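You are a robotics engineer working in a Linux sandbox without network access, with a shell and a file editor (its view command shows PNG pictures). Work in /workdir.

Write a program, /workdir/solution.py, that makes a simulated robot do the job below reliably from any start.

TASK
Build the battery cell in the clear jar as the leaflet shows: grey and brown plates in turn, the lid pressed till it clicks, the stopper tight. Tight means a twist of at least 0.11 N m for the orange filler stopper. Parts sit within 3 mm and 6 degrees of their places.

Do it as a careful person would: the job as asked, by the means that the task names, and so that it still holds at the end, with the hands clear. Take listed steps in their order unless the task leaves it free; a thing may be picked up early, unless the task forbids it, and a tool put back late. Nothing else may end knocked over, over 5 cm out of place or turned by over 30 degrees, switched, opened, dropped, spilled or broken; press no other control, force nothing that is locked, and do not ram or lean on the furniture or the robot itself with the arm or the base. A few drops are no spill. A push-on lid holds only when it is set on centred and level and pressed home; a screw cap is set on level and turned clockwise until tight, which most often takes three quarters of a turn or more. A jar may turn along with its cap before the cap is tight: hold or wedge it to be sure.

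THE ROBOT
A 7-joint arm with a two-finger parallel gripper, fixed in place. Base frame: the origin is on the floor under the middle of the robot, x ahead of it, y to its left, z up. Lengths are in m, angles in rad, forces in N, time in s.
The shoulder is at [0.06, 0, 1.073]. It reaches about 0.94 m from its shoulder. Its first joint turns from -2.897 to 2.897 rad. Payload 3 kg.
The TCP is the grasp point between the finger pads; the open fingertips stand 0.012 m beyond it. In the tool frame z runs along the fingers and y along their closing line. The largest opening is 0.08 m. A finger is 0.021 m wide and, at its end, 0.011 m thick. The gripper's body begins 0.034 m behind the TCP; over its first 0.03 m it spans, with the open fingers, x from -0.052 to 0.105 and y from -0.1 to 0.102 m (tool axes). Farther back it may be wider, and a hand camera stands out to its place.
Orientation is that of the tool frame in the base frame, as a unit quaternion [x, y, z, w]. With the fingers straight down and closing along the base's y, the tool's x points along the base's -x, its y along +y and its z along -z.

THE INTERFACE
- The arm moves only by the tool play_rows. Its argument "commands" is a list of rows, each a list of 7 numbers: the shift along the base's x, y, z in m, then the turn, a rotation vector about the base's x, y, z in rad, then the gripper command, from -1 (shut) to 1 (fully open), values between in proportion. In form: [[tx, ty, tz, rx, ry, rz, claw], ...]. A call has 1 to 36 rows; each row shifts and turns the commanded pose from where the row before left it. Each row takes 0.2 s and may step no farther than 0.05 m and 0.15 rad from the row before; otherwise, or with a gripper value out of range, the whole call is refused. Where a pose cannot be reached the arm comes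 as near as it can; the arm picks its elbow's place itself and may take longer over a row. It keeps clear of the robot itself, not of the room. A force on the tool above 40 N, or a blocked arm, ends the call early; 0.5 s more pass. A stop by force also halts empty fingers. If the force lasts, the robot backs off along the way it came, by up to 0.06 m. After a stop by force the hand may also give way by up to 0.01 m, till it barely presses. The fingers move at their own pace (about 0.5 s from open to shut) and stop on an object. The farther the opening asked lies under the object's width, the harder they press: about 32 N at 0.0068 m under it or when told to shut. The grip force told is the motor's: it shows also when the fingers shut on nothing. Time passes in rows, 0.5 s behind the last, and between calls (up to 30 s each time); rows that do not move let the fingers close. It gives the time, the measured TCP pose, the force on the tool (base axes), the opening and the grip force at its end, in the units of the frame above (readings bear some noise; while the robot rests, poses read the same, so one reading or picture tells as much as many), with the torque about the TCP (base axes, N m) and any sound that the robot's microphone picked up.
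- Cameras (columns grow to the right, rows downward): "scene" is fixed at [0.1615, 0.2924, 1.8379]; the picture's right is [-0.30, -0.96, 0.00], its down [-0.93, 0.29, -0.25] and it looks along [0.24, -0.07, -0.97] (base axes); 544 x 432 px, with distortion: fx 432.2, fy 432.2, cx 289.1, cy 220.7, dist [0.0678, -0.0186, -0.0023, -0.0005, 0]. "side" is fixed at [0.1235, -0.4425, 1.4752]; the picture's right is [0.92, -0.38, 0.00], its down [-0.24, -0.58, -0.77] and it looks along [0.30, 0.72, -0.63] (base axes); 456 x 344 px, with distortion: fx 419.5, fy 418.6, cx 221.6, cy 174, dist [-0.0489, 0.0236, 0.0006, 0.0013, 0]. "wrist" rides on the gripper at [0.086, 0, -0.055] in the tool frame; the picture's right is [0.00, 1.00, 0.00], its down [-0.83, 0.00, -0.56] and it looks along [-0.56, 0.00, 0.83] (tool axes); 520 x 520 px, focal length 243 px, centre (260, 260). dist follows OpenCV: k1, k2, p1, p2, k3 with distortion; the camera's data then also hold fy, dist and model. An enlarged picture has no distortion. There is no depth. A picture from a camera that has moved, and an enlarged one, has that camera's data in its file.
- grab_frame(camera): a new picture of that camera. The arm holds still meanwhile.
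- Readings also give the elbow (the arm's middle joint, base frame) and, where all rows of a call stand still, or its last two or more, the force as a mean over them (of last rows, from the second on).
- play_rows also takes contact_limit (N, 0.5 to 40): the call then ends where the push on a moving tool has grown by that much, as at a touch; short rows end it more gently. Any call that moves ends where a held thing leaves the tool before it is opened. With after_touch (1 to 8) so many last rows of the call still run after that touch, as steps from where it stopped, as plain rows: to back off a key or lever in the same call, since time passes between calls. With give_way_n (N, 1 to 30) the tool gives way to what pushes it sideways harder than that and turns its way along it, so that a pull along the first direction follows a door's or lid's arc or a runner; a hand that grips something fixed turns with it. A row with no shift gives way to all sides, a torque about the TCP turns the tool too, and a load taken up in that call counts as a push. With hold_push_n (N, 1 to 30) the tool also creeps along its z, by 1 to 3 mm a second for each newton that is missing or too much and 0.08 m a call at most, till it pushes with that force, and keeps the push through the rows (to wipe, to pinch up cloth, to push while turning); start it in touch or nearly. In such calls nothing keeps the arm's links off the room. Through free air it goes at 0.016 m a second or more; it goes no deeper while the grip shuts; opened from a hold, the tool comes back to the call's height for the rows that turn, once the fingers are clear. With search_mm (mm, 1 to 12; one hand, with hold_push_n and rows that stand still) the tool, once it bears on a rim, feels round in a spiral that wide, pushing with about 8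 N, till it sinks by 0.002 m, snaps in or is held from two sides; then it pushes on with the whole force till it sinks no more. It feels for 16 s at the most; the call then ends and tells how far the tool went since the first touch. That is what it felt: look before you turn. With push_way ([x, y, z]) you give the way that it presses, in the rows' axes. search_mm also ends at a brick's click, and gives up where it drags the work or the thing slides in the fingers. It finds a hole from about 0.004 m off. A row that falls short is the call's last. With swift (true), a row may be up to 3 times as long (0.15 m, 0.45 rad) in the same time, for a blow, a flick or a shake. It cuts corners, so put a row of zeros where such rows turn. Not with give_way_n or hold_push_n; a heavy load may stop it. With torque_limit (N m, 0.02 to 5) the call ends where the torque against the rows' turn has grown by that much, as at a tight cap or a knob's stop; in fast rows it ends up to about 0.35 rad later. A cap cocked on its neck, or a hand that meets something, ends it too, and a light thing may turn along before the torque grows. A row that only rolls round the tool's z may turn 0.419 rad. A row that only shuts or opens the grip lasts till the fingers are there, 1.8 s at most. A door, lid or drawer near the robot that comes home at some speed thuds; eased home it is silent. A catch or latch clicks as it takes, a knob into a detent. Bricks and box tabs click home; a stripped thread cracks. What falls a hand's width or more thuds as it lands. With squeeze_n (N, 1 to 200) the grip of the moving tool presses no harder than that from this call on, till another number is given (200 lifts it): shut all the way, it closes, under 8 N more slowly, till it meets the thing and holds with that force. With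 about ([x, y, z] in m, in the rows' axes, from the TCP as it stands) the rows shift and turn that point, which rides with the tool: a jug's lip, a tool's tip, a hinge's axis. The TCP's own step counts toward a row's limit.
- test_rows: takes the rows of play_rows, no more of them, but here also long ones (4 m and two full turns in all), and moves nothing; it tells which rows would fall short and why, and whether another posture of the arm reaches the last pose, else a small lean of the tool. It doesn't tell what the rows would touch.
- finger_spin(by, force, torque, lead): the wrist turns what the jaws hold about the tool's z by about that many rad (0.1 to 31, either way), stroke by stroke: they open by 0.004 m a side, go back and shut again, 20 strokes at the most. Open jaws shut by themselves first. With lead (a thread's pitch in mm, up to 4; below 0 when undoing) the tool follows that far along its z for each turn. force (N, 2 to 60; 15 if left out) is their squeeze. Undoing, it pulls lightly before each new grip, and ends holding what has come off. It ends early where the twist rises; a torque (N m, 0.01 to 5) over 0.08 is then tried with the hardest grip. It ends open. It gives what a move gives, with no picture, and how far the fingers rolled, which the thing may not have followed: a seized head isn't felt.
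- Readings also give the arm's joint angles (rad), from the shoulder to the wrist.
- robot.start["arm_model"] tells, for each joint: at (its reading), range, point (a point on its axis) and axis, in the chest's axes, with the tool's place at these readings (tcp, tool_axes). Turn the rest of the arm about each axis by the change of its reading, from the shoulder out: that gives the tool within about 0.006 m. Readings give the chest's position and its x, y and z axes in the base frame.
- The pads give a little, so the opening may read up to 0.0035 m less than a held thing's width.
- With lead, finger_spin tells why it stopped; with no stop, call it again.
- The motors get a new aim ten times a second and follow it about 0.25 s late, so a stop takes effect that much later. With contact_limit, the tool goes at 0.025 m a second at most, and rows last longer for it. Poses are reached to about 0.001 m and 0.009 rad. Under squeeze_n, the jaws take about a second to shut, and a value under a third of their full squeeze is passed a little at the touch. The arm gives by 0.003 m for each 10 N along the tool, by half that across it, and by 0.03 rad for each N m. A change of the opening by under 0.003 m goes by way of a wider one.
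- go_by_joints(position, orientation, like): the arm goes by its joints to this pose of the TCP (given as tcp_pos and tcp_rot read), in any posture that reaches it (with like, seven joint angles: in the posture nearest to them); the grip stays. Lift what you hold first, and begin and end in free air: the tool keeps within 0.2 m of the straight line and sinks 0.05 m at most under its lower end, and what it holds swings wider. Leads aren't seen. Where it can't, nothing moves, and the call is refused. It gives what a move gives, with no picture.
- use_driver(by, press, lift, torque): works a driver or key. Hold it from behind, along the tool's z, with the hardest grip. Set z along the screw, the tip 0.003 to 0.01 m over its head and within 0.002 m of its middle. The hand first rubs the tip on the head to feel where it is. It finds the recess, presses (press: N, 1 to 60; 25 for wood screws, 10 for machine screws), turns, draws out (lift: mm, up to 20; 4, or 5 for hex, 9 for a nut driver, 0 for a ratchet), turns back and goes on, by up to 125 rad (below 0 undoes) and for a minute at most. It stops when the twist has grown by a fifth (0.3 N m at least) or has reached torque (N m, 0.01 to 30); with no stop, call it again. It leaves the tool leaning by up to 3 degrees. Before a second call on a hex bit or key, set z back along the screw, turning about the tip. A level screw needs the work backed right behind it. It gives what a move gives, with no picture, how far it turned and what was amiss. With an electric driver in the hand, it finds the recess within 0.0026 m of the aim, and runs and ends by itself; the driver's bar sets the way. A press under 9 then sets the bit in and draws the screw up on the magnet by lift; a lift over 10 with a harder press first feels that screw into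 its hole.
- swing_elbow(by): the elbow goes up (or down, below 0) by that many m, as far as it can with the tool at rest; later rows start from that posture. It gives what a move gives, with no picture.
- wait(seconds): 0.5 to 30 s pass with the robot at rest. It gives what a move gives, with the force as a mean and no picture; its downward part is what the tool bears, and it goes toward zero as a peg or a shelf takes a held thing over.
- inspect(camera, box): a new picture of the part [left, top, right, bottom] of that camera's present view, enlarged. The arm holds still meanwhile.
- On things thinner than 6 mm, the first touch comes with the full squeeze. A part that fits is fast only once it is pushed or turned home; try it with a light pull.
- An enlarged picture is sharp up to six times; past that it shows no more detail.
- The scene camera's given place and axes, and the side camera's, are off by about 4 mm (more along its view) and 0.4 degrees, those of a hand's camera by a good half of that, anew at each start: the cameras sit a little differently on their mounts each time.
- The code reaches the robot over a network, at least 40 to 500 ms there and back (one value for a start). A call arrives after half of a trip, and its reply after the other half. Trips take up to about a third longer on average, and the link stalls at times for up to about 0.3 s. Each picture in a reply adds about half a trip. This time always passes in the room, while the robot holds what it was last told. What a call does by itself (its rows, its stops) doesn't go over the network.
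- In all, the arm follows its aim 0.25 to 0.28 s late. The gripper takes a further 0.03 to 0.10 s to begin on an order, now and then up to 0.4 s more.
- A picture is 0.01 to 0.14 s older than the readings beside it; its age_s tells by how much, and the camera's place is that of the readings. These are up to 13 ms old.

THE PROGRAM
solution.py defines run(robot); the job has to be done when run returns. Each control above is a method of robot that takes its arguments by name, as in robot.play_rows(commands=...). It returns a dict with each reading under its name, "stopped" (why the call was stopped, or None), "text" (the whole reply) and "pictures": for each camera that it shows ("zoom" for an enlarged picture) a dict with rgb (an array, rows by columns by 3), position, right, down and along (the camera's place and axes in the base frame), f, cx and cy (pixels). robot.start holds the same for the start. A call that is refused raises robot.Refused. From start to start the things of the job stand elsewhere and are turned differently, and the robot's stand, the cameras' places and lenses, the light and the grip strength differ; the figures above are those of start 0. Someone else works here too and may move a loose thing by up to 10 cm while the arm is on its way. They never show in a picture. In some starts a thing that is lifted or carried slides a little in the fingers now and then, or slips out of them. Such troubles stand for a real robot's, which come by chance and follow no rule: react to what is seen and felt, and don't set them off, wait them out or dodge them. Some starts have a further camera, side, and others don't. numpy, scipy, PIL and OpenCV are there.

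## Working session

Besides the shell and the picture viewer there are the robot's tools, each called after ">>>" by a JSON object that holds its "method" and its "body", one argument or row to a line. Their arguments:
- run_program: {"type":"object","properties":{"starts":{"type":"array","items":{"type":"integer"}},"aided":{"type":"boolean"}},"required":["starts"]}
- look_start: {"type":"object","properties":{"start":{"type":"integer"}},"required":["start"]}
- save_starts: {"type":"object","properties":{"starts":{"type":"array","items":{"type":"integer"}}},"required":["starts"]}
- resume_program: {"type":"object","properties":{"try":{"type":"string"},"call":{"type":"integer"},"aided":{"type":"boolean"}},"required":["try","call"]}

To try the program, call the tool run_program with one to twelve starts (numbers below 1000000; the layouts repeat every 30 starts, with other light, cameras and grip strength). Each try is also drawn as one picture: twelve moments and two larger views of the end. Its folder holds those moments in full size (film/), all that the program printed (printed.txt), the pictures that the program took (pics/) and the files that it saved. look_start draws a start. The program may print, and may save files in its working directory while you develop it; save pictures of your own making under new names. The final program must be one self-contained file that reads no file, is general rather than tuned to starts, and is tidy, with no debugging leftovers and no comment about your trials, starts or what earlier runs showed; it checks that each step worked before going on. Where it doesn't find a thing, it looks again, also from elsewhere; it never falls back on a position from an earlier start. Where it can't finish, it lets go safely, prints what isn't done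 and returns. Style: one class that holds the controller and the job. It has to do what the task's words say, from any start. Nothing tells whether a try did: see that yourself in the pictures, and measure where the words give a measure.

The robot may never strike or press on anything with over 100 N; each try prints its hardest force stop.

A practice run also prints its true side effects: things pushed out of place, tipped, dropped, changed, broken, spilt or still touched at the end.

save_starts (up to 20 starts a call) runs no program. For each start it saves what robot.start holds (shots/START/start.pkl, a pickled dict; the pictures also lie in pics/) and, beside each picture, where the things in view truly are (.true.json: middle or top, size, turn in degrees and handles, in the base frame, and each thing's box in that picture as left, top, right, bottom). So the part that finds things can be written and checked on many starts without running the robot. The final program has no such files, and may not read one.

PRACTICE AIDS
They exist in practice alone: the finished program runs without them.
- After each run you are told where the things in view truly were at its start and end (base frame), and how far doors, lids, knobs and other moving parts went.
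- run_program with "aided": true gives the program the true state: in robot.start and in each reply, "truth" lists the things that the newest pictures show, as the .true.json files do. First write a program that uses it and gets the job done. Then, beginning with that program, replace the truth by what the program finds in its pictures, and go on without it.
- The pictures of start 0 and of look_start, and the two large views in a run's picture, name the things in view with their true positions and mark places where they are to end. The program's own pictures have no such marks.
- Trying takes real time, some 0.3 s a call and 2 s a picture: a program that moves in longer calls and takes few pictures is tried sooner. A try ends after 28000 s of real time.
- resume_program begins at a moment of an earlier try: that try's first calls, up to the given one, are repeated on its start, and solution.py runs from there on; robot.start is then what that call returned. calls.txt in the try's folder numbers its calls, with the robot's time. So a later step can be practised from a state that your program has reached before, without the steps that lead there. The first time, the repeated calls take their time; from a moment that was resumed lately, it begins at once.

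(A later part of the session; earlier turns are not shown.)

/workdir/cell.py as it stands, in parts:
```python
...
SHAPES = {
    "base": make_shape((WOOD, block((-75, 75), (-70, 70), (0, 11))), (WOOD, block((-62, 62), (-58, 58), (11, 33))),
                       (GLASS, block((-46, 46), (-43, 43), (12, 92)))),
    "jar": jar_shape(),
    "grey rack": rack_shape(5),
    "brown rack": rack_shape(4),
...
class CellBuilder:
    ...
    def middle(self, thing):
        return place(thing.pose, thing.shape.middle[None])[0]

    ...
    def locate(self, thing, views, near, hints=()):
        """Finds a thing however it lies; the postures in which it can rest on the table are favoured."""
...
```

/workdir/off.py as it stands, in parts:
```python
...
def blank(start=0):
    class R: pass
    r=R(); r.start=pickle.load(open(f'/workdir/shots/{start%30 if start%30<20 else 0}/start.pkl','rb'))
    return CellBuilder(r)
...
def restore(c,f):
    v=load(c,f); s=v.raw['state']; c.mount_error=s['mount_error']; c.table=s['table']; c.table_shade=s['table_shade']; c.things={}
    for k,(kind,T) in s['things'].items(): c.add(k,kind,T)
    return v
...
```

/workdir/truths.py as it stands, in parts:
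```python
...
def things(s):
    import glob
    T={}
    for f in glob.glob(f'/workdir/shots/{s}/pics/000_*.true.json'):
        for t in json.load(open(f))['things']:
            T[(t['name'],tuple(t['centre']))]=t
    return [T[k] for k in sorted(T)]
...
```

```bash
cd /workdir; cat devrun.py dev.py off.py; ls runs | tail -40; for s in 90 93; do echo == $s; tail -8 runs/029_start$s/log.txt | cut -c1-250; ls runs/029_start$s | grep -v '^v' ; done
```

```text
"""dev wrapper: logs to file, saves views, compares with truth when aided"""
import sys,pickle,contextlib,traceback,time,importlib.util
import numpy as np
np.set_printoptions(precision=1,suppress=True,linewidth=200,legacy='1.25')
def make(cell):
    class Dev(cell.CellBuilder):
        n=0
        def log(s,*w): print(f'[{s.n}|{getattr(s,"now",0):.0f}]',*[round(float(x),4) if isinstance(x,(float,np.floating)) else x for x in w],flush=True)
        def note(s,r):
            s.now=r['time']
            if r.get('stopped') and 'as much as was asked' not in r['stopped']: s.log('STOPPED',r['stopped'][:150])
            if r.get('heard'): s.log('HEARD',r['heard'])
            return super().note(r)
        def view_of(s,pic):
            v=super().view_of(pic); s.n+=1
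            d=dict(pic); d.update(tool=s.tool,width=s.width,state=dict(mount_error=s.mount_error,table=s.table,table_shade=s.table_shade,things={k:(t.kind,t.pose) for k,t in s.things.items()},held=s.held and s.held.thing.name))
            pickle.dump(d,open(f'v{s.n}.pkl','wb')); return v
    return Dev
def main(robot,job=None,patch=None):
    with open('log.txt','w') as f, contextlib.redirect_stdout(f):
        t=time.time()
        try:
            spec=importlib.util.spec_from_file_location('cell','/workdir/cell.py'); cell=importlib.util.module_from_spec(spec); spec.loader.exec_module(cell)
            D=make(cell)
            if patch: D=patch(D,cell)
            c=D(robot); job(c,cell) if job else c.run()
        except Exception: traceback.print_exc(file=f)
        print('real',round(time.time()-t),'cpu',round(time.process_time()))
import sys; sys.path.insert(0,'/workdir'); import devrun
def run(robot): devrun.main(robot)
"""offline helpers"""
import sys,pickle,glob,os,re
sys.path.insert(0,'/workdir')
import numpy as np, cv2
os.system('cd /workdir; cat src/[a-z]_*.py > cell.py')
from cell import *
np.set_printoptions(precision=2,suppress=True,linewidth=170)
def blank(start=0):
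    class R: pass
    r=R(); r.start=pickle.load(open(f'/workdir/shots/{start%30 if start%30<20 else 0}/start.pkl','rb'))
    return CellBuilder(r)
def load(c,f):
    d=pickle.load(open(f,'rb'))
    if 'tool' in d: c.tool=d['tool']
    else: c.tool=np.eye(4); c.tool[:3,:3]=d['R']; c.tool[:3,3]=d['p']
    c.width=d['width']; v=c.view_of(d); v.raw=d; return v
def add(c,name,kind,T):
    t=SimpleNamespace(name=name,kind=kind,shape=SHAPES[kind],pose=T); c.things[name]=t; return t
KIND={'grey negative plate':'grey plate','brown positive plate':'brown plate','long post strap':'long strap','short post strap':'short strap','black cell lid':'lid','orange filler stopper':'stopper','grey plate board':'grey rack','brown plate board':'brown rack','vent rest':'rest','clear cell jar':'jar','leaflet':'leaflet'}
def truth_pose(t):
    k=KIND[t['name']]; R=pose(turn=Z*t['yaw']*DEG+(Z*np.pi if k=='grey plate' else 0))
    if t.get('tilt',0)>80 and k=='stopper': R=R@pose(turn=Y*np.pi/2)
    if k=='leaflet': return shifted(R,[*t['centre'][:2],.74])
    return shifted(R@pose(-SHAPES[k].middle),t['centre'])
def from_truth(c,T):
    c.things={}
    for i,t in enumerate(T):
        k=KIND[t['name']]
        if k not in SHAPES: continue
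        th=add(c,k+(str(i) if 'plate' in k else ''),k,truth_pose(t))
        if k=='jar': add(c,'base','base',shifted(th.pose,-12*MM*Z))
def draw(c,v,things,scale=1):
    im=cv2.resize(np.clip(v.rgb,0,255).astype(np.uint8)[...,::-1].copy(),None,fx=scale,fy=scale,interpolation=cv2.INTER_CUBIC)
    for t in things:
        cl=c.edge_clues(t,v,1.2*MM)
        if not cl: continue
        uv,_=c.project(v,cl.points); ok=(cl.strengths*np.exp(-.5*(cl.offsets/2/cl.blur[:,None])**2)).max(1)
        for p,o in zip(uv,ok): cv2.circle(im,tuple(np.round(((p+.5)*scale-.5)*16).astype(int)),18,(0,255,0) if o>.4 else (255,0,255),-1,cv2.LINE_AA,4)
    return im
def grid(ims,cols,out='/tmp/a.png',size=None):
    if size: ims=[cv2.resize(i,(size,size*i.shape[0]//i.shape[1]),interpolation=cv2.INTER_AREA) for i in ims]
    h=max(i.shape[0] for i in ims);w=max(i.shape[1] for i in ims); S=np.zeros((h*((len(ims)+cols-1)//cols),w*cols,3),np.uint8)
    for k,i in enumerate(ims): S[k//cols*h:k//cols*h+i.shape[0],k%cols*w:k%cols*w+i.shape[1]]=i
    cv2.imwrite(out,S)
def err(T,U,mid=np.zeros(3)):
    d=difference(T@pose(mid),U@pose(mid)); return np.r_[d[:3]/MM,d[3:]/DEG]
def restore(c,f):
    v=load(c,f); s=v.raw['state']; c.mount_error=s['mount_error']; c.table=s['table']; c.table_shade=s['table_shade']; c.things={}
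    for k,(kind,T) in s['things'].items(): c.add(k,kind,T)
    return v
COL=np.uint8([(200,160,120),(60,150,220),(130,130,130),(10,10,10),(30,40,100),(210,240,240),(0,0,255),(255,0,0),(0,140,255)])
def labels(c,v):
    ch=c.chances(v.rgb); im=COL[ch.argmax(-1)].copy(); im[ch.max(-1)<.5]=(255,0,255); return im
def tint(c,rgb):
    l=np.log(rgb+4)-c.table_shade; return np.stack([l[...,0]-l[...,1],l[...,2]-l[...,1],l.mean(-1)],-1)
def show(run,ns,name=None,cols=3,size=520,after=1,fit=None):
    """views ns with overlay of thing (state taken from the next view's file if it isn't held)"""
    c=blank(int(re.findall(r'start(\d+)',run)[0])); ims=[]
    for n in ns:
        v=restore(c,f'runs/{run}/v{n}.pkl'); held=v.raw['state']['held']
        nm=name or held
        if nm and nm!=held and os.path.exists(f'runs/{run}/v{n+after}.pkl'):
            T=pickle.load(open(f'runs/{run}/v{n+after}.pkl','rb'))['state']['things'][nm][1]
            if T is not None and pickle.load(open(f'runs/{run}/v{n+after}.pkl','rb'))['state']['held']!=nm: c.things[nm].pose=T
        th=[c.things[nm]] if nm and c.things[nm].pose is not None else []
        if fit and th: print(n,c.fit(th[0],[v],*fit))
        im=draw(c,v,th,size/v.rgb.shape[0]); cv2.putText(im,str(n),(5,22),0,.7,(0,255,255),2); ims.append(im)
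    grid(ims,cols)
def scene(s):
    import truths
    c=blank(s); T=truths.things(s); c.things={}; n={}
    for t in T:
        k=KIND[t['name']]; n[k]=n.get(k,0)+1
        P=truth_pose(t)
        th=c.add(k+(f' {n[k]}' if 'plate' in k else ''),k,P)
        if k=='jar': c.add('base','base',shifted(P,-12*MM*Z))
    for col in ('grey','brown'):
        pl=[t for t in c.placed() if t.kind==col+' plate']
        if col+' rack' not in c.things and pl:
            P=pl[0].pose.copy(); P[:3,3]=np.mean([t.pose[:3,3] for t in pl],0)-6*MM*Z; c.add(col+' rack',col+' rack',P)
    return c
def states(run):
    n=1
    while os.path.exists(f'/workdir/runs/{run}/v{n}.pkl'):
        yield n,pickle.load(open(f'/workdir/runs/{run}/v{n}.pkl','rb'))['state']; n+=1
def surveyed(run):
    c=blank(int(re.findall(r'start(\d+)',run)[0]))
    n=next(n for n,s in states(run) if 'long strap' in s['things']); restore(c,f'runs/{run}/v{n}.pkl'); return c
022_start48
022_start49
023_start31
023_start32
024_start34
024_start35
024_start36
024_start38
024_start40
024_start43
025_start33
025_start44
025_start45
025_start47
026_start61
026_start62
026_start65
026_start66
027_start67
027_start69
028_start70
028_start71
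028_start72
028_start73
028_start74
028_start75
028_start76
028_start77
029_start78
029_start79
029_start90
029_start91
029_start92
029_start93
029_start94
029_start95
029_start96
029_start97
029_start98
029_start99
== 90
[78|442]   cand stopper [611.7 172.6 752.9] 0.94 0.68 0.9 True
[78|442] find stopper False [76.6] [611.7 172.6 752.9]
[78|442]   cand stopper [610.9 172.6 753.3] 0.72 0.24 0.82 True
[78|442]   cand stopper [610.9 172.6 753.4] 0.73 0.24 0.81 True
[78|442]   cand stopper [610.8 172.6 753.4] 0.71 0.24 0.81 True
[78|442]   cand stopper [610.8 172.6 753.5] 0.71 0.24 0.83 True
[78|442]   cand stopper [610.9 172.6 753.3] 0.74 0.24 0.82 True
[78|442] find stopper False [] 0
calls.txt
film
film.png
log.txt
pics
printed.txt
solution.py
== 93
[14|59]   cand rest [450.1 546.2 747.1] 0.84 0.87 0.87 True
[14|59] find rest False [85.9 85.1 83.3] [450.1 546.2 747.1]
[14|59]   cand short strap [527.4 482.3 757.5] 0.52 0.73 0.71 True
[14|59]   cand short strap [ 60.7 804.6 757.1] 0.5 0.39 0.0 True
[14|59] find short strap False [66.2] [527.4 482.3 757.5]
[14|59]   cand long strap [ 61.2 804.6 757.2] 0.54 0.69 0.77 True
[14|59]   cand long strap [ 61.2 804.6 757.1] 0.56 0.69 0.76 True
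[14|59] find long strap False [64.9 63.3] [ 61.2 804.6 757.1]
calls.txt
film
film.png
log.txt
pics
printed.txt
solution.py
```

```bash
cd /workdir; cat > /tmp/t.py <<'E'
from off import *
import resource,time,tracemalloc
print('after import',resource.getrusage(0).ru_maxrss/1e3)
c=blank(90); print('after init',resource.getrusage(0).ru_maxrss/1e3)
views=[restore(c,f'runs/029_start90/v{n}.pkl') for n in (76,77,78)]
for k,s in SHAPES.items(): print(k,len(s.corners),len(s.spots),len(s.planes))
t=c.things['stopper']; m=c.middle(t)
tracemalloc.start(); t0=time.time()
print(c.locate(t,views,(m,.06),[t.pose]),time.time()-t0,tracemalloc.get_traced_memory()[1]/1e6,resource.getrusage(0).ru_maxrss/1e3)
E
python3 - < /tmp/t.py 2>&1 | grep -v cand | tail -30
```

```text
after import 91.944
after init 101.492
base 12 290 18
jar 12 500 178
grey rack 8 500 6
brown rack 8 500 6
grey plate 12 497 12
brown plate 16 216 24
long strap 66 464 82
short strap 66 458 82
lid 32 409 148
stopper 120 455 100
leaflet 8 500 6
rest 32 494 32
True 11.433213233947754 480.026565 592.448
```

```bash
cd /workdir; cat src/a_geo.py
```

```text
"""Builds the battery cell: nine plates in turn, two straps, the lid and the filler stopper.

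Every thing on the table has a model made of convex pieces. The models are searched for by
colour, fitted to the edges in the wrist camera's pictures, and used to plan grasps and paths
that keep clear of everything else. Poses are 4 x 4 matrices in the base frame, in metres;
the models are written in millimetres, with the origin in the middle of the underside.
"""
from itertools import product
from types import SimpleNamespace

import cv2
import numpy as np
from scipy.spatial import ConvexHull
from scipy.spatial.distance import cdist
from scipy.spatial.transform import Rotation

MM = 0.001
DEG = np.pi / 180
X, Y, Z = np.eye(3)
DOWN = np.diag([-1.0, 1.0, -1.0, 1.0])

TABLE, WOOD, LEAD, BLACK, BROWN, CREAM, RED, BLUE, ORANGE, ANY, GLASS = range(11)
SIGHTS = np.array([(np.sqrt(1 - z * z) * np.cos(2.39996 * i), np.sqrt(1 - z * z) * np.sin(2.39996 * i), z)
                   for i, z in enumerate(np.linspace(-0.995, 0.995, 200))])


def pose(at=(0, 0, 0), turn=(0, 0, 0)):
    matrix = np.eye(4)
    matrix[:3, :3] = Rotation.from_rotvec(turn).as_matrix()
    matrix[:3, 3] = at
    return matrix


def shifted(matrix, by):
    return pose(by) @ matrix


def place(matrix, points):
    return points @ np.swapaxes(matrix[..., :3, :3], -1, -2) + matrix[..., None, :3, 3]


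def difference(start, end):
    """The shift and the turn, in base axes, that lead from one pose to another."""
    turn = end[..., :3, :3] @ np.swapaxes(start[..., :3, :3], -1, -2)
    return np.concatenate([end[..., :3, 3] - start[..., :3, 3], Rotation.from_matrix(turn).as_rotvec()], -1)


def nudged(matrix, step, pivot=(0, 0, 0)):
    """The pose after a step (shift, turn) in base axes; it turns about its own point `pivot`."""
    moved = np.broadcast_to(matrix, step.shape[:-1] + (4, 4)).copy()
    moved[..., :3, :3] = Rotation.from_rotvec(step[..., 3:]).as_matrix() @ matrix[..., :3, :3]
    moved[..., :3, 3] += step[..., :3] + (matrix[..., :3, :3] - moved[..., :3, :3]) @ np.asarray(pivot, float)
    return moved


def spread(shift, height, tilt, turn):
    """How far off a pose may be: sideways and in height (mm), in tilt and in turn (degrees)."""
    return np.array([shift * MM, shift * MM, height * MM, tilt * DEG, tilt * DEG, turn * DEG])


def unit(vectors):
    return vectors / np.maximum(np.linalg.norm(vectors, axis=-1, keepdims=True), 1e-12)


def fittest(points, scores, radius, count):
    """Which entries score best, each counting less the more of the better ones lie within `radius` of it."""
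    order = np.argsort(-scores)[:2500]
    crowd = np.tril(cdist(points[order], points[order]) < radius).sum(1)
    return order[np.argsort(-scores[order] * np.exp(-2 * crowd / count))[:count]]


def box_gaps(poses, halves, other_poses, other_halves):
    """How far apart pairs of boxes are at least, by the axis that separates them best."""
    turn = np.swapaxes(poses[:, :3, :3], 1, 2) @ other_poses[:, :3, :3]
    offset = np.einsum("nij,ni->nj", poses[:, :3, :3], other_poses[:, :3, 3] - poses[:, :3, 3])
    own, other = np.broadcast_to(np.eye(3), turn.shape), np.swapaxes(turn, 1, 2)
    axes = unit(np.concatenate([own, other, np.cross(own[:, :, None], other[:, None]).reshape(-1, 9, 3) + 1e-9], 1))
    return (np.abs(axes @ offset[..., None]) - np.abs(axes) @ halves[..., None]
            - np.abs(axes @ turn) @ other_halves[..., None]).max((1, 2))


def boxes_of(shape, poses, keep=slice(None)):
    """The poses and half sizes of a shape's boxes, for one pose of it or many."""
    middles, halves = shape.boxes[keep, 0], shape.boxes[keep, 1]
    frames = np.repeat(poses[..., None, :, :], len(middles), -3)
    frames[..., :3, 3] = place(poses, middles)
    return frames, halves


def gaps_between(moving, fixed):
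    """For each pose of the moving boxes, the least gap to the fixed ones (up to 0.05 m)."""
    (frames, halves), (fixed_frames, fixed_halves) = moving, fixed
    local = np.einsum("bij,nabi->nabj", fixed_frames[:, :3, :3], frames[:, :, None, :3, 3] - fixed_frames[:, :3, 3])
    rough = np.linalg.norm(np.maximum(np.abs(local) - fixed_halves, 0), axis=-1) - np.linalg.norm(halves, axis=1)[:, None]
    n, a, b = np.nonzero(rough < 0.05)
    gaps = np.full(len(frames), 0.05)
    if len(n):
        np.minimum.at(gaps, n, np.maximum(box_gaps(frames[n, a], halves[a], fixed_frames[b], fixed_halves[b]), rough[n, a, b]))
    return gaps


def block(xs, ys, zs):
    return np.array(list(product(xs, ys, zs)), float)


def drum(radius, zs, x=0.0):
    angles = np.arange(0, 360, 15) * DEG
    return np.array([(x + r * np.cos(a), r * np.sin(a), z)
                     for r, z in zip(np.broadcast_to(radius, len(zs)), zs) for a in angles])


def cast(shape, eye, rays, through_glass=False):
    """For rays from one point, in the shape's frame: 1 / depth (0 for a miss) and the face hit."""
    gap = shape.planes[:, 3] - shape.planes[:, :3] @ eye
    gap[np.abs(gap) < 1e-9] = 1e-9
    nearness = (shape.planes[:, :3] / gap[:, None]).astype(np.float32) @ rays.T.astype(np.float32)
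    best, face = np.zeros(len(rays), np.float32), np.zeros(len(rays), int)
    for faces in shape.pieces:
        front, back = faces[gap[faces] < 0], faces[gap[faces] > 0]
        if len(front) == 0 or (through_glass and shape.colours[faces[0]] == GLASS):
            continue
        entry = nearness[front].min(0)
        hit = np.flatnonzero(entry > np.maximum(nearness[back].max(0), best))
        best[hit] = entry[hit]
        face[hit] = front[nearness[front][:, hit].argmin(0)]
    return best, face


def make_shape(*solids):
    """A model from convex solids, each given as (colour, corner points in mm)."""
    planes, colours, pieces, edges, triangles, boxes = [], [], [], [], [], []
    for colour, corners in solids:
        corners = np.asarray(corners, float) * MM
        hull = ConvexHull(corners)
        faces, face_of = np.unique(np.round(hull.equations, 6) + 0.0, axis=0, return_inverse=True)
        pieces.append(len(planes) + np.arange(len(faces)))
        planes.extend(faces * [1, 1, 1, -1])
        colours.extend([colour] * len(faces))
        low, high = corners.min(0), corners.max(0)
        if min(high - low) > 0.5 * MM and (colour == GLASS or solids[0][0] != GLASS):
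            boxes.append([(low + high) / 2, (high - low) / 2])
        if colour == GLASS:
            continue
        for i, simplex in enumerate(hull.simplices):
            triangles.append((corners[simplex], hull.equations[i, :3], colour))
            for k, j in enumerate(hull.neighbors[i]):
                a, b = corners[np.delete(simplex, k)]
                if j > i and face_of[i] != face_of[j] and np.linalg.norm(b - a) > 0.9 * MM:
                    edges.append((a, b, hull.equations[i, :3], hull.equations[j, :3]))
    corners = np.vstack([points for _, points in solids]) * MM
    middle = (corners.min(0) + corners.max(0)) / 2
    shape = SimpleNamespace(planes=np.array(planes), colours=np.array(colours), pieces=pieces, solids=solids,
                            boxes=np.array(boxes), corners=corners[ConvexHull(corners).vertices], middle=middle,
                            radius=np.linalg.norm(corners - middle, axis=1).max())
    shape.edges = np.array([(a + t * (b - a), unit(b - a), left, right) for a, b, left, right in edges
                            for n in [int(np.linalg.norm(b - a) / min(shape.radius / 16, 5 * MM)) + 1]
                            for t in (np.arange(n) + 0.5) / n]).reshape(-1, 4, 3)
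    shape.spots, shape.spot_colours, shape.spot_areas = surface_spots(shape, triangles)
    return shape


def surface_spots(shape, triangles, count=500):
    """Points strewn over a shape, their colours, and the area each shows towards each of SIGHTS."""
    corners, normals, colours = (np.array(column) for column in zip(*triangles))
    areas = np.linalg.norm(np.cross(corners[:, 1] - corners[:, 0], corners[:, 2] - corners[:, 0]), axis=1) / 2
    areas *= (colours != ANY) * np.where(np.isin(colours, (RED, BLUE)), 3, 1)
    if not areas.any():
        return None, None, None
    chosen = np.searchsorted(np.cumsum(areas), (np.arange(count) + 0.5) / count * areas.sum())
    a, b = np.sqrt(np.arange(count) * 0.7548777 % 1), np.arange(count) * 0.5698403 % 1
    spots = np.einsum("kn,nkd->nd", [1 - a, a * (1 - b), a * b], corners[chosen])
    shown = np.array([np.maximum(normals[chosen] @ sight, 0) * (nearness < 1.0003) * (shape.colours[face] == colours[chosen])
                      for sight in SIGHTS for nearness, face in [cast(shape, sight, spots - sight, shape.colours[0] == GLASS)]])
    seen = shown.max(0) > 0.3
    return spots[seen].astype(np.float32), colours[chosen][seen], (shown[:, seen] * areas.sum() / count).astype(np.float32)
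```

```bash
cd /workdir; cat src/c_init.py
```

```text
class CellBuilder:
    """Controls the arm and does the job. A step that goes wrong raises RuntimeError."""

    def __init__(self, robot):
        self.robot = robot
        self.random = np.random.default_rng(0)
        self.things = {}
        self.held = None
        self.sounds = ""
        self.collisions = 0
        self.table = TABLE_HEIGHT
        self.table_shade = None
        self.mount_error = np.eye(4)
        self.opening = 0.08
        self.note(robot.start)
        self.wrist = self.view_of(robot.start["pictures"]["wrist"])
        self.mount = np.linalg.inv(self.tool) @ self.wrist.given
        arm = robot.start["arm_model"]
        chest = pose(robot.start["chest position"])
        chest[:3, :3] = np.transpose(robot.start["chest axes"])
        self.joint_points = place(chest, np.array(arm["point"]))
        self.joint_axes = unit(np.array(arm["axis"]) @ chest[:3, :3].T)
        self.joint_zero = np.array(arm["at"])
        self.joint_range = np.transpose(arm["range"]) + [[0.08], [-0.08]]
        self.joint_range[0, 3] = 0.7
        self.tool_zero = self.tool
        self.shoulder = self.joint_points[0]
        self.work = self.bearing(self.tool[:3, 3])

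    def placed(self):
        """The things whose places are known."""
        return [thing for thing in self.things.values() if thing.pose is not None]

    def add(self, name, kind, at=None):
        self.things[name] = SimpleNamespace(name=name, kind=kind, shape=SHAPES[kind], pose=at, last=None, losses=0, rack=None, done=False)
        return self.things[name]

    def middle(self, thing):
        return place(thing.pose, thing.shape.middle[None])[0]

    def where(self, berth):
        return self.things[berth.host].pose @ berth.at

    def lose(self, thing, why):
        """Gives up a thing's pose, so that it will be searched for, and ends the step."""
        thing.last, thing.pose = self.middle(thing), None
        thing.losses += 1
        raise RuntimeError(f"the {thing.name} {why}")

    # ------------------------------------------------------------------ the arm

    def note(self, reply):
        """Takes over the readings of a reply."""
        self.tool = pose(reply["tcp_pos"], Rotation.from_quat(reply["tcp_rot"]).as_rotvec())
        self.width, self.joints = reply["width"], np.array(reply["joint angles"])
        self.force = np.array(reply.get("mean force") or reply["force"])
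        self.sounds += str(reply.get("heard") or "")
        self.collisions += "passed its limit" in str(reply.get("stopped"))
        if self.held:
            self.held.thing.pose = self.tool @ self.held.at
            if self.width < self.held.width - min(5 * MM, self.held.width / 2) or "left the tool" in str(reply["stopped"]):
                thing, self.held = self.held.thing, None
                self.lose(thing, "slipped out of the fingers")
        return reply

    def forward(self, joints):
        """Tool poses, and points and directions of the joint axes, for rows of joint angles."""
        motion = np.tile(np.eye(4), (len(joints), 1, 1))
        points, axes = [], []
        for point, axis, angle in zip(self.joint_points, self.joint_axes, (joints - self.joint_zero).T):
            points.append(motion[:, :3, :3] @ point + motion[:, :3, 3])
            axes.append(motion[:, :3, :3] @ axis)
            motion = motion @ nudged(np.eye(4), np.outer(angle, np.r_[0, 0, 0, axis]), point)
        return motion @ self.tool_zero, np.stack(points, 1), np.stack(axes, 1)

    def inverse(self, tools):
        """Joint angles with the elbow up for tool poses, and whether they reach them."""
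        away = tools[:, :3, 3] - 0.2 * tools[:, :3, 2] - self.shoulder
        joints = np.tile([0, 0.3, 0, 2.0, 0, 0.9, 0], (len(tools), 1))
        joints[:, 0] = np.arctan2(away[:, 1], away[:, 0])
        twist = Rotation.from_matrix(np.swapaxes(self.forward(joints)[0][:, :3, :3], 1, 2) @ tools[:, :3, :3]).as_quat()
        lowest = self.joint_range[:, 6].mean() - np.pi
        joints[:, 6] = (2 * np.arctan2(twist[:, 2], twist[:, 3]) - lowest) % (2 * np.pi) + lowest
        for pull in np.linspace(0.5, -0.2, 36).clip(0):
            joints = joints.clip(*self.joint_range)
            reached, points, axes = self.forward(joints)
            error = difference(reached, tools)
            slopes = np.concatenate([np.cross(axes, reached[:, None, :3, 3] - points), 0.3 * axes], 2)
            drift = -pull * joints * [0, 0, 0.5, 0, 0.15, 0, 0]
            wanted = error * [1, 1, 1, 0.3, 0.3, 0.3] - np.einsum("nj,njd->nd", drift, slopes)
            gram = np.swapaxes(slopes, 1, 2) @ slopes + (1e-4 + 2e-3 * pull) * np.eye(6)
            step = drift + (slopes @ np.linalg.solve(gram, wanted[..., None]))[..., 0]
            joints = joints + step / np.maximum(np.abs(step).max(1, keepdims=True) / 0.4, 1)
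        return joints.clip(*self.joint_range), np.all(np.abs(error) < np.repeat([0.5 * MM, 0.2 * DEG], 3), axis=1)

    def hand_things(self, tool, width, finger=FINGER):
        places = [tool @ pose(turn=Z * turn) @ pose(Y * width / 2) for turn in (0, np.pi)]
        return [SimpleNamespace(shape=finger, pose=at) for at in places] + [SimpleNamespace(shape=HAND, pose=tool)]

    def obstacles(self, but=()):
        """The boxes of all known things, without the table."""
        boxes = [boxes_of(thing.shape, thing.pose) for thing in self.placed() if all(thing is not other for other in but)]
        boxes.append((pose(-9 * Z)[None], np.zeros((1, 3))))
        return tuple(np.concatenate(column) for column in zip(*boxes))

    def table_box(self, raised=0.0):
        return pose(Z * (self.table + raised - 0.1))[None], np.array([[2, 2, 0.1]])

    def hand_gaps(self, tools, width, fixed):
        parts = self.hand_things(tools, width, FINGER_HULL)
        return np.min([gaps_between(boxes_of(part.shape, part.pose), fixed) for part in parts], axis=0)

    def arm_gaps(self, joints, fixed):
        """The gaps between the boxes and balls laid round the wrist and the forearm."""
        tools, points, _ = self.forward(joints)
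        wrist, elbow = points[:, 5], points[:, 3]
        balls = np.stack([tools[:, :3, 3] - 0.21 * tools[:, :3, 2]] + [wrist + t * (elbow - wrist) for t in (0, 0.2, 0.45, 0.7, 1)], 1)
        local = np.einsum("bij,nabi->nabj", fixed[0][:, :3, :3], balls[:, :, None] - fixed[0][:, :3, 3])
        return (np.linalg.norm(np.maximum(np.abs(local) - fixed[1], 0), axis=-1).min(2) - ARM_RADII).min(1)

    def gaps(self, tools, joints, raised=0.0):
        """How much room the arm, the hand and what it holds have at these poses, over a table `raised` so much."""
        carried = [self.held.thing] if self.held else []
        fixed = tuple(np.concatenate(pair) for pair in zip(self.obstacles(carried), self.table_box(raised)))
        room = np.minimum(self.hand_gaps(tools, max(self.width, self.opening), fixed), self.arm_gaps(joints, fixed))
        for thing in carried:
            room = np.minimum(room, gaps_between(boxes_of(thing.shape, tools @ self.held.at), fixed))
        return room

    def line(self, start, end, step, turn=0.12):
        """Poses along the straight way from `start` (left out) to `end`."""
        way = difference(start, end)
        count = int(max(np.linalg.norm(way[:3]) / step, np.linalg.norm(way[3:]) / turn)) + 1
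        return list(nudged(start, np.outer(np.arange(1, count + 1) / count, way)))

    def follow(self, poses, **options):
        """Plays the poses as rows. Returns why the arm stopped early, or None."""
        claw = self.opening / 0.04 - 1
        while poses:
            part, poses = poses[:30], poses[30:]
            part = self.line(self.tool, part[0], 0.048, 0.145) + part[1:]
            rows = [[*step, claw] for step in difference(np.array([self.tool] + part[:-1]), np.array(part)).tolist()]
            if not poses:
                rows.append([0, 0, 0, 0, 0, 0, claw])
            reply = self.note(self.robot.play_rows(commands=rows, **options))
            if reply["stopped"]:
                return reply["stopped"]
        return None

    def off(self, target):
        """How far the tool is from a pose, a turn counting as at 0.1 m."""
        return np.linalg.norm(difference(self.tool, target) * [1, 1, 1, 0.1, 0.1, 0.1])

    def move(self, target, step=0.03, within=3 * MM, **options):
        """A straight move through free air."""
        for _ in range(3):
            stopped = self.follow(self.line(self.tool, target, step), **options)
            if stopped:
                raise RuntimeError(f"the hand met something ({stopped})")
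            if self.off(target) < within:
                return
        if self.off(target) > 4 * MM:
            raise RuntimeError("the arm falls short of its aim")

    def set_opening(self, opening):
        self.opening = float(np.clip(opening, 0, 0.08))
        self.note(self.robot.play_rows(commands=[[0, 0, 0, 0, 0, 0, self.opening / 0.04 - 1]], squeeze_n=200))

    def squeeze(self, force, rows=5):
        """Holds on with no more than this force from now on."""
        self.note(self.robot.play_rows(commands=[[0, 0, 0, 0, 0, 0, -1]] * rows, squeeze_n=force))

    def route(self, target, margin):
        """The lowest way up, across and down to a pose that keeps `margin` from everything, or None."""
        ends = np.array([self.tool, target])
        end_joints, reachable = self.inverse(ends)
        if not reachable[1]:
            return None
        end_joints[0] = self.joints
        least = np.minimum(self.gaps(ends, end_joints) - 2 * MM, margin)
        inwards = unit((self.shoulder - ends[:, :3, 3]) * [1, 1, 0])
        for rise in (None, 0, 0.02, 0.04, 0.07, 0.1, 0.15, 0.2, 0.3):
            tops, top_joints = ends.copy(), end_joints.copy()
            for k in (0, 1) if rise is not None else ():
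                lift = Z * (ends[:, 2, 3].max() + rise - ends[k, 2, 3])
                tries = np.array([shifted(ends[k], lift + inwards[k] * pull) for pull in (0, 0.02, 0.05, 0.1, 0.15)])
                joints, reachable = self.inverse(tries)
                if reachable.any() and lift[2] > MM:
                    tops[k], top_joints[k] = tries[reachable.argmax()], joints[reachable.argmax()]
            sweep = np.linspace(*top_joints, 200)
            across = self.forward(sweep)[0]
            across[:, :3, 3] += np.linspace(*(tops - across[[0, -1]])[:, :3, 3], 200)
            steps = difference(across[:-1], across[1:])
            effort = np.cumsum(np.maximum(np.linalg.norm(steps[:, :3], axis=1) / 0.036, np.linalg.norm(steps[:, 3:], axis=1) / 0.11))
            up, down = self.line(ends[0], tops[0], 0.012), self.line(tops[1], target, 0.012)
            local = rise is None and np.linalg.norm(difference(*ends)[:3]) < 0.06
            if (self.gaps(across[::4], sweep[::4], 0 if local else CRUISE).min() >= (min(least) if local else margin)
                    and self.gaps(np.array(up), np.linspace(end_joints[0], top_joints[0], len(up))).min() >= least[0]
                    and self.gaps(np.array(down), np.linspace(top_joints[1], end_joints[1], len(down))).min() >= least[1]):
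                rows = list(across[1:][np.flatnonzero(np.diff(effort.astype(int)))]) + [tops[1]]
                return self.line(ends[0], tops[0], 0.036) + rows + self.line(tops[1], target, 0.03)
        return None

    def travel(self, target, within=3 * MM):
        """Goes to a pose by a way that is clear."""
        if abs(self.joints[2]) > 0.5 and abs(self.inverse(self.tool[None])[0][0, 2]) < 0.25:
            self.note(self.robot.swing_elbow(by=0.2))
        poses = self.route(target, 0.025) or self.route(target, 0.01)
        if poses is None:
            raise RuntimeError("there is no clear way")
        stopped = self.follow(poses)
        if stopped:
            raise RuntimeError(f"the hand met something ({stopped})")
        if self.off(target) > 0.01:
            self.note(self.robot.go_by_joints(position=target[:3, 3].tolist(), like=self.inverse(target[None])[0][0].tolist(),
                                              orientation=Rotation.from_matrix(target[:3, :3]).as_quat().tolist()))
        if self.off(target) > within:
            self.move(target, within=within)
```

```bash
cd /workdir; cat src/f_job.py
```

```text
    # ------------------------------------------------------------------ planning grasps

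    def strain(self, tools, thing, opening, width):
        """How awkward it is to come to these tool poses and to leave them, with the fingers open and with them
        shut to `width`; infinite where it can't be done."""
        others = self.obstacles([thing])
        cost = np.full(len(tools), np.inf)
        which = np.flatnonzero(self.hand_gaps(tools, opening, self.table_box()) > 0.3 * MM)
        room = np.full(len(tools), 0.05)
        for back, gape in ((0, opening), (0, width), (0.02, opening), (0.045, opening), (HOVER, opening)):
            room[which] = np.minimum(room[which], self.hand_gaps(tools[which] @ pose(-Z * back), gape, others))
            which = which[room[which] > 1.5 * MM]
        if len(which):
            stations = np.concatenate([tools[which], tools[which] @ pose(-Z * HOVER), shifted(tools[which], Z * HOVER)])
            joints, reachable = self.inverse(stations)
            reachable &= self.arm_gaps(joints, tuple(np.concatenate(pair) for pair in zip(others, self.table_box()))) > 0.005
            joints = joints.reshape(3, -1, 7)
            reachable = reachable.reshape(3, -1).all(0) & (np.ptp(joints, axis=0).max(1) < 1)
            tilt = np.arccos(np.clip(-tools[which, 2, 2], -1, 1))
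            cost[which] = np.where(reachable, (tilt / (25 * DEG)) ** 2 + (tilt / (50 * DEG)) ** 4 + ((joints[0, :, 6] + 0.4) / 2.5) ** 2
                                   + 3 * np.maximum(1 - room[which] / 0.015, 0) ** 2, np.inf)
        return cost

    def grip_costs(self, thing, grips, places, taking):
        """The strain of taking the thing, or of letting go of it, by each grip in each of these poses."""
        costs = np.zeros((len(grips), len(places)))
        gapes = np.array([(g.opening if taking else g.release, g.width) for g in grips])
        for gape in np.unique(gapes, axis=0):
            which = np.flatnonzero((gapes == gape).all(1))
            tools = np.array([at @ (grips[k].take if taking else grips[k].tool) for k in which for at in places])
            costs[which] = self.strain(tools, thing, *gape).reshape(len(which), -1)
        return costs

    def best_pair(self, thing, grips, costs, berths):
        """Of grips with their costs so far, and berths for the thing, the cheapest pair: (cost, grip, berth)."""
        best = (np.inf, None, None)
        order = np.argsort(costs)[:np.isfinite(costs).sum() if berths else 0]
        extra = np.array([berth.cost for berth in berths])
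        for some in np.array_split(order, len(order) * len(berths) // 200 + 1):
            if len(some) and costs[some[0]] + extra.min() + 0.2 < best[0]:
                total = self.grip_costs(thing, [grips[k] for k in some], [self.where(berth) for berth in berths], False)
                total += costs[some, None] + extra
                row, column = np.unravel_index(total.argmin(), total.shape)
                best = min(best, (total[row, column], grips[some[row]], berths[column]), key=lambda entry: entry[0])
        return best

    def takes(self, thing):
        """The grips for a thing as it lies, and what each of them costs. After mishaps, chance varies the choice."""
        grips, costs = [], []
        for more in (GRIPS[thing.kind], SPARE_GRIPS[thing.kind]):
            if more and min(costs, default=np.inf) > AWKWARD:
                grips += more
                costs += list(self.grip_costs(thing, more, [thing.pose], True)[:, 0] + [g.cost for g in more])
        return grips, costs + self.random.uniform(0, 1.5 * min(thing.losses, 4), len(costs))

    def hemmed_in(self, stopper):
        """Whether the stopper is easier to take now than when the finished cell stands beside it."""
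        if stopper.pose is None or np.linalg.norm(self.middle(stopper) - self.middle(self.things["jar"])) > 0.2:
            return False
        parts = [thing for thing in self.things.values() if thing.kind in GRIPS and thing is not stopper]
        poses, seats = [part.pose for part in parts], dict(STEPS)
        for part in parts:
            part.pose = self.where(seats[part.kind][0])
        later = self.takes(stopper)[1].min()
        for part, at in zip(parts, poses):
            part.pose = at
        self.log("hemmed", later, later > AWKWARD and self.takes(stopper)[1].min())
        return later > AWKWARD and self.takes(stopper)[1].min() < later - 1

    def free_spots(self, thing):
        """A few points on the table with much room round them."""
        points = np.array([[*(self.shoulder[:2] + radius * np.array([np.cos(bearing), np.sin(bearing)])), self.table]
                           for radius in np.arange(0.36, 0.72, 0.03) for bearing in self.work + np.arange(-1, 1, 0.06)])
        rims = points[:, None] + np.vstack([ROUND, np.negative(ROUND)]) * (thing.shape.radius + 0.03)
        bare = np.zeros(rims.shape[:2], bool)
        for view in self.table_views:
            column, row = np.moveaxis(self.project(view, rims)[0].clip(-1, len(view.rgb)).astype(int) + 1, -1, 0)
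            bare |= np.pad(self.chances(view.rgb)[..., TABLE], 1)[row, column] > 0.8
        frames, halves = self.obstacles([thing])
        local = np.einsum("bij,nbi->nbj", frames[:, :3, :3], points[:, None] - frames[:, :3, 3])
        room = np.linalg.norm(np.maximum(np.abs(local) - halves, 0), axis=-1).min(1) - thing.shape.radius
        merit = np.minimum(room, 0.1) - 0.1 * np.linalg.norm(points - self.things["base"].pose[:3, 3], axis=1)
        spots = []
        for k in np.argsort(-merit):
            if bare[k].all() and room[k] > 0.02 and all(np.linalg.norm(points[k] - spot) > 0.14 for spot in spots):
                spots.append(points[k])
        return spots[:3]

    def stands(self, thing, seats):
        """Berths in which a part can be set down to be taken anew, each with the cost of going on from there."""
        stands = self.free_slots(thing)
        for spot, rest, yaw in product(self.free_spots(thing), RESTS[thing.kind][:2], np.arange(0, 360, 30) * DEG):
            at = pose(turn=Z * yaw) @ pose(turn=rest)
            at[:3, 3] = spot - [*(at[:2, :3] @ thing.shape.middle), place(at, thing.shape.corners)[:, 2].min() - 1.5 * MM]
            stands.append(SimpleNamespace(host="base", at=np.linalg.inv(self.things["base"].pose) @ at, depth=0, slide=0))
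        seat_costs = self.grip_costs(thing, GRIPS[thing.kind], [self.where(seat) for seat in seats[::len(seats) // 8 + 1]], False).min(1)
        order = np.argsort(seat_costs + [g.cost for g in GRIPS[thing.kind]])[:80]
        grips = [GRIPS[thing.kind][k] for k in order]
        if stands:
            costs = self.grip_costs(thing, grips, [self.where(stand) for stand in stands], True)
            for stand, cost in zip(stands, (costs.T + seat_costs[order] + [g.cost for g in grips]).min(1)):
                stand.cost = DETOUR + min(cost, self.random.uniform(40, 50))
        return stands

    def plan(self, thing, grips, costs, seats, aside):
        """The best grip and the berth to go to with it: a seat, unless a detour is easier or the thing is to go `aside`."""
        best = self.best_pair(thing, grips, costs, [] if aside else seats)
        if best[0] > costs.min() + DETOUR + 3:
            best = min(best, self.best_pair(thing, grips, costs, self.stands(thing, seats)), key=lambda entry: entry[0])
        self.log("plan", thing.name, round(best[0], 2), best[1] and (round(best[1].width, 4), best[1].tool[:3, 2], best[2].host))
        return best[1:]

    def choose(self, parts, seats, aside):
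        """The part to take next and its grip: one that lies about goes first, unless it has proved hard to take."""
        def turn(thing):
            if thing.rack:
                return 3 + np.linalg.norm(self.middle(thing) - self.shoulder)
            return thing.losses if np.linalg.norm((self.middle(thing) - self.middle(self.things["jar"]))[:2]) > 0.07 else 0

        for thing in sorted(parts, key=turn):
            grips, costs = self.takes(thing)
            if np.isfinite(costs.min()):
                return thing, self.plan(thing, grips, costs, seats, aside)[0] or grips[costs.argmin()]
        self.lose(parts[0], "can't be taken as it lies")

    # ------------------------------------------------------------------ handling parts

    def hold(self, thing, at, hang=False):
        """Notes that the fingers are shut on a thing, which sits so in the tool's frame."""
        self.opening, thing.rack, thing.done = 0.0, None, False
        self.held = SimpleNamespace(thing=thing, at=at, width=self.width, misses=0, squeezes=list(LOOSE_SQUEEZES) * hang)

    def pick(self, thing, chosen):
        """Takes hold of a thing, looking at it twice on the way, and lifts it clear."""
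        self.opening = chosen.opening
        self.travel(thing.pose @ chosen.take @ pose(-Z * HOVER))
        view = self.confirm(thing, spread(4, 0.5, 1, 4), 8 * MM)
        if view:
            self.move(thing.pose @ chosen.take @ pose(-Z * 0.028), 0.005, contact_limit=8)
        if not view or not self.confirm(thing, spread(1, 0.5, 1, 1), 3 * MM, [view]):
            self.lose(thing, "is not where it was")
        target = thing.pose @ chosen.take
        self.follow([target @ pose(-Z * back) for back in np.linspace(0.026, 0, 8)], contact_limit=5)
        if 1.3 * MM < self.off(target) < 3.5 * MM:
            self.follow([target], contact_limit=5)
        if self.off(target) < 3.5 * MM:
            if chosen.feel.any():
                self.follow(self.line(self.tool, shifted(target, thing.pose[:3, :3] @ chosen.feel), 0.5 * MM), contact_limit=3)
            self.set_opening(0)
        self.log("grip", thing.name, self.width, difference(target, self.tool) / spread(1, 1, 1, 1))
        if not max(chosen.width - 4 * MM, MM) < self.width < chosen.width + 2.5 * MM:
            self.back_off(chosen.opening)
            self.lose(thing, "is not between the fingers")
        self.hold(thing, pose(turn=Z * chosen.twist) @ np.linalg.inv(self.tool) @ thing.pose, chosen.hang)
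        self.held.at[1, 3] -= place(self.held.at, chosen.centre[None])[0, 1]
        heights = np.array([shifted(self.tool, Z * rise) for rise in np.arange(0.035, 0.16, 0.01)])
        clear = gaps_between(boxes_of(thing.shape, heights @ self.held.at), self.obstacles([thing])) > 0.02
        self.move(heights[clear.argmax()], 0.012)

    def swung_poses(self, thing, view):
        """The likeliest few poses, by colour, into which the held thing may have slid or swung."""
        maps = [self.evidence(view, [other for other in self.placed() if other is not thing])]
        seats = self.held.at[None]
        for scale in (1, 0.3, 0.1):
            steps = self.random.normal(size=(3000, 6)) * [5 * MM, 0, 7 * MM, 0, 0.9, 0] * scale
            tries = nudged(np.eye(4), steps, 0.008 * Z) @ self.random.choice(seats, len(steps))
            scores = self.colour_score(thing.shape, self.tool @ tries, maps, by_pixels=True)[0]
            seats = tries[fittest(place(tries, thing.shape.middle[None])[:, 0], scores, 4 * MM, 30 if scale > 0.1 else 4)]
        return self.tool @ seats

    def measure_held(self, host=None, wide=False):
        """Finds how the held thing sits between the fingers, and follows the thing that it is to go into.
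        That it has slid is believed only if the picture bears this out well."""
        thing = self.held.thing
        view = self.look(thing, 0.1 if wide else 0.02)
        closing = self.tool[:3, 1]
        sideways = unit(np.cross(closing, -Z))
        axes = np.column_stack([sideways, closing, np.cross(sideways, closing)])
        before, found = self.tool @ self.held.at, []
        starts = [(before, False, 2.5 * MM), (before, True, 12 * MM)]
        starts += [(start, True, 5 * MM) for start in self.swung_poses(thing, view)] if wide else []
        for thing.pose, slid, reach in starts:
            doubt = spread(0.3, 0.4, 0.5, 0.5) + slid * np.array([1.5 * MM, 0.3 * MM, 6 * MM, 0.5 * DEG, 3 * DEG, DEG])
            support = self.fit(thing, [view], doubt, reach, axes)
            found.append((support - slid * max(0.05, (0.8 - support) / 2), thing.pose))
        merit, thing.pose = max(found, key=lambda entry: entry[0])
        share = self.judge(thing, [view])
        self.log("held", thing.name, [round(f[0], 2) for f in found], round(share, 2), (difference(before, thing.pose).reshape(2, 3) @ axes).ravel() / spread(1, 1, 1, 1))
        if merit < 0.25 or (not wide and (merit < 0.4 or share < 0.6)):
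            thing.pose = before
            if not wide:
                return self.measure_held(host, True)
        self.held.at = np.linalg.inv(self.tool) @ thing.pose
        if host in self.things and host != "base":
            self.refit(self.things[host], view)

    def go_over_free_spot(self):
        """Takes the held part to just over a free spot of the table, with the hand upright."""
        thing = self.held.thing
        tools = np.array([pose(spot, Z * yaw) @ DOWN for spot in self.free_spots(thing) for yaw in np.arange(0, 360, 30) * DEG])
        if len(tools) == 0:
            raise RuntimeError("there is no free spot on the table")
        tools[:, 2, 3] += max(place(self.held.at, thing.shape.corners)[:, 2].max(), 0.012) + 0.006
        self.travel(tools[self.strain(tools, thing, self.held.width + RELEASE, self.held.width).argmin()])

    def lay_down(self):
        """Lets go of the held part on the table, as it is."""
        thing = self.held.thing
        self.go_over_free_spot()
        self.follow(self.line(self.tool, shifted(self.tool, -Z * 0.008), MM), contact_limit=3)
        self.back_off(self.held.width + APPROACH)
        self.lose(thing, "had to be laid down")

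    def let_hang(self):
        """Lifts the held part off a free spot with the grip eased, so that it swings upright."""
        thing = self.held.thing
        self.go_over_free_spot()
        self.squeeze(self.held.squeezes.pop(0))
        self.move(shifted(self.tool, Z * (self.table + 0.115 - self.tool[2, 3])), 0.005)
        self.squeeze(200)
        swing = np.arctan2(self.held.at[0, 2], -self.held.at[2, 2])
        thing.pose = self.tool @ nudged(np.eye(4), np.r_[0, 0, 0, Y * swing], 0.008 * Z) @ self.held.at
        self.held.at = np.linalg.inv(self.tool) @ thing.pose
        self.measure_held(wide=True)
        self.measure_held()

    def lower(self, berth):
        """Lowers the held thing into a berth by feel, trying a little to each side. True once it is there."""
        thing, depth = self.held.thing, berth.depth
        enough = 1.5 * MM if berth.host == "jar" else 3.5 * MM

        def tool_at(height, aside=np.zeros(3)):
            return shifted(self.where(berth) @ pose(aside), Z * height) @ np.linalg.inv(self.held.at)

        def left():
            return (thing.pose - self.where(berth))[2, 3]

        self.travel(tool_at(depth + 0.025))
        for aside in np.array([(0, 0, 0), (0, 0, 0), (0, 1, 0), (0, -1, 0), (1, 0, 0), (-1, 0, 0)]) * MM:
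            self.measure_held(berth.host)
            self.move(tool_at(depth + 0.005, aside), 0.005, contact_limit=8)
            if thing.kind == "stopper":
                self.squeeze(4)  # so that it can settle on its thread without prying at the lid
            for limit in (3, 5) if thing.kind == "stopper" else (6, 12, 16):
                heights = [left()]
                while heights[-1] > -3 * MM:
                    heights.append(heights[-1] - (5 * MM if 9 * MM < heights[-1] < depth - 8 * MM else 1.5 * MM))
                self.follow([tool_at(height, aside) for height in heights[1:]], contact_limit=limit)
                self.log("lower", thing.name, limit, round(left() / MM, 1), self.force, self.sounds)
                if left() > enough:
                    self.measure_held()
                if left() < enough:
                    return True
                if left() > depth - 4 * MM:
                    break
            if thing.kind == "stopper" and self.follow(self.line(self.tool, shifted(self.tool, Z * 5 * MM), 0.5 * MM), contact_limit=4):
                return True  # its thread has caught
            self.move(shifted(self.tool, Z * (depth + 0.02 - left())), 0.008)
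        return False

    def snapped(self):
        """Whether the lid was heard to snap on, and not to pop off since."""
        return self.sounds.rfind("snap") > self.sounds.rfind("pop")

    def press_home(self):
        """Presses down on the lid until it snaps."""
        for limit in (15, 25, 30):
            if not self.snapped():
                self.follow(self.line(self.tool, shifted(self.tool, -Z * 0.012), MM), contact_limit=limit)
                self.log("press", limit, self.tool[2, 3], self.force, self.sounds)

    def back_off(self, opening):
        """Opens the fingers and draws them back."""
        self.held = None
        self.set_opening(opening)
        self.move(self.tool @ pose(-Z * 0.045), 0.015)

    def set_down(self, berth):
        """Puts the held thing into a berth, lets go of it and looks where it is."""
        thing = self.held.thing
        if not self.lower(berth):
            self.held.misses += 1
            raise RuntimeError(f"the {thing.name} does not go into its place")
        if thing.kind == "lid" and berth.host == "jar":
            self.press_home()
        self.back_off(self.held.width + RELEASE)
        thing.pose = shifted(thing.pose, -Z * berth.slide)
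        if not self.confirm(thing, spread(1.5, 1.5, 1.5, 1.5), 4 * MM):
            self.lose(thing, "did not stay where it was put")

    def seated(self, thing, seats):
        """Whether the thing's pose is that of a seat."""
        errors = [difference(self.where(seat) @ pose(thing.shape.middle), thing.pose @ pose(thing.shape.middle))
                  for seat in seats if not seat.slide]
        error = min(errors, key=lambda e: abs(e[5]))
        self.log("seated", thing.name, error / spread(1, 1, 1, 1)) if np.linalg.norm(error[:3]) < 0.02 else None
        if thing.kind == "lid":
            return self.snapped()
        if thing.kind == "stopper":
            return np.linalg.norm(error[:2]) < 4 * MM and error[2] < 4 * MM and np.linalg.norm(error[3:5]) < 10 * DEG
        return np.linalg.norm(error[:3]) < 2.8 * MM and np.linalg.norm(error[3:5]) < 4 * DEG and abs(error[5]) < 5.5 * DEG

    # ------------------------------------------------------------------ the job

    def put(self, seats, aside):
        """Brings the held part to a seat, or else to where it can be taken anew."""
        self.measure_held()
        while self.held.squeezes and self.held.at[2, 2] > -np.cos(33 * DEG):
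            self.let_hang()
        holding = SimpleNamespace(tool=np.linalg.inv(self.held.at), width=self.held.width, release=self.held.width + RELEASE)
        _, berth = self.plan(self.held.thing, [holding], np.zeros(1), seats, aside)
        if berth:
            self.set_down(berth)
        else:
            self.lay_down()

    def advance(self, kind, seats, aside):
        """Does the next thing that brings a part of this kind nearer to its seat, or `aside`. True once one is there."""
        parts = [thing for thing in self.things.values() if thing.kind == kind and not thing.done]
        if not self.held:
            for thing in parts:
                if thing.pose is None:
                    self.search(thing, seats)
                if not aside and self.seated(thing, seats):
                    thing.done = True
                    return True
            if kind == "stopper" and not self.study(parts[0]):
                return False
            if aside and not self.hemmed_in(parts[0]):
                return True
            self.pick(*self.choose(parts, seats, aside))
        self.put(seats, aside or self.held.misses == 2)
        return False

    def persist(self, step, *arguments):
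        """Repeats a step until it reports success."""
        trouble = "it did not succeed"
        for _ in range(ATTEMPTS):
            try:
                if step(*arguments):
                    return
            except (RuntimeError, self.robot.Refused) as error:
                trouble = str(error)
                if self.collisions >= COLLISIONS:
                    break
                print(f"Trying again, as {trouble}.")
        raise RuntimeError(trouble)

    def straddle(self, height, ways):
        """Brings the open fingers down round the stopper, to a height in the lid's frame, closing along that of the
        `ways` which leaves the wrist room to turn."""
        tools = self.things["lid"].pose @ np.array([g.tool for way in ways for g in grip((0, 0, height / MM), way, 0, 0)])
        self.opening = STOPPER_WIDTH + APPROACH
        costs = self.strain(tools, self.things["stopper"], self.opening, self.opening) + 5 * (self.inverse(tools)[0][:, 6] - SPIN_START) ** 2
        self.travel(tools[costs.argmin()] @ pose(-Z * 0.035), 0.6 * MM)
        self.move(tools[costs.argmin()], 0.005, 0.6 * MM, contact_limit=6)

    def press_lid_again(self):
        """Snaps a lid that has come loose on again, with a finger on either side of the stopper."""
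        self.straddle(58 * MM, [Y])
        self.press_home()
        self.back_off(self.opening)
        self.confirm(self.things["lid"], spread(1, 2, 1, 1), 4 * MM)
        if not self.snapped():
            raise RuntimeError("the lid does not snap on")

    def stopper_height(self):
        return (self.things["stopper"].pose - self.things["lid"].pose)[2, 3]

    def spin(self, by, **options):
        """Turns the stopper, holding it so high that the fingers pass over the posts, and measures it anew.
        Returns whether the twist rose."""
        stopper = self.things["stopper"]
        self.straddle(self.stopper_height() + 28.5 * MM, ROUND)
        reply = self.note(self.robot.finger_spin(by=by, lead=PITCH * np.sign(by), **options))
        self.log("spin", reply["stopped"], reply["fingers rolled"], self.joints)
        self.back_off(self.opening)
        if not self.confirm(stopper, spread(1, 4, 1, 1), 7 * MM) or not self.seated(stopper, STEPS[-1][1]):
            stopper.done = False
            self.lose(stopper, "is not on the filler neck")
        self.log("height", self.stopper_height())
        return "twist" in str(reply["stopped"])

    def tighten(self):
        """Screws the stopper in. True once it has gone down its thread and the twist has risen, with the lid on.
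        A stopper that binds too early is turned back, and so is one that got tight on a loose lid."""
        if not self.things["stopper"].done:
            self.persist(self.advance, *STEPS[-1], False)
        if not self.snapped():
            self.press_lid_again()
        if not self.spin(20, torque=TWIST):
            return False
        if not self.snapped():
            self.press_lid_again()
            self.spin(-1)
        elif self.stopper_height() > SCREWED_DOWN:
            self.spin(-2 * np.pi)
        else:
            return True

    def withdraw(self):
        """Sets down what the hand still holds, and takes the hand away from the work."""
        if self.held:
            self.put(dict(STEPS)[self.held.thing.kind], True)
        else:
            self.set_opening(max(self.width, self.opening))
            self.travel(pose(self.shoulder + [0.42 * np.cos(self.work), 0.42 * np.sin(self.work), 0.07], Z * self.work) @ DOWN, 0.01)
            return True

    def log(self, *words):
        pass

    def run(self):
        to_do = [f"the {kind}" for kind, _ in STEPS] + ["tightening the stopper"]
        try:
            self.persist(self.survey)
            for kind, seats in STEPS:
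                if not self.snapped() and self.hemmed_in(self.things["stopper"]):
                    self.persist(self.advance, *STEPS[-1], True)
                self.persist(self.advance, kind, seats, False)
                to_do.pop(0)
            self.persist(self.tighten)
            print("The cell is built.")
        except RuntimeError as trouble:
            print(f"Giving up, as {trouble}. Not done: {', '.join(to_do)}.")
        try:
            self.persist(self.withdraw)
        except RuntimeError as trouble:
            print(f"The hand could not be cleared, as {trouble}.")


def run(robot):
    CellBuilder(robot).run()
```

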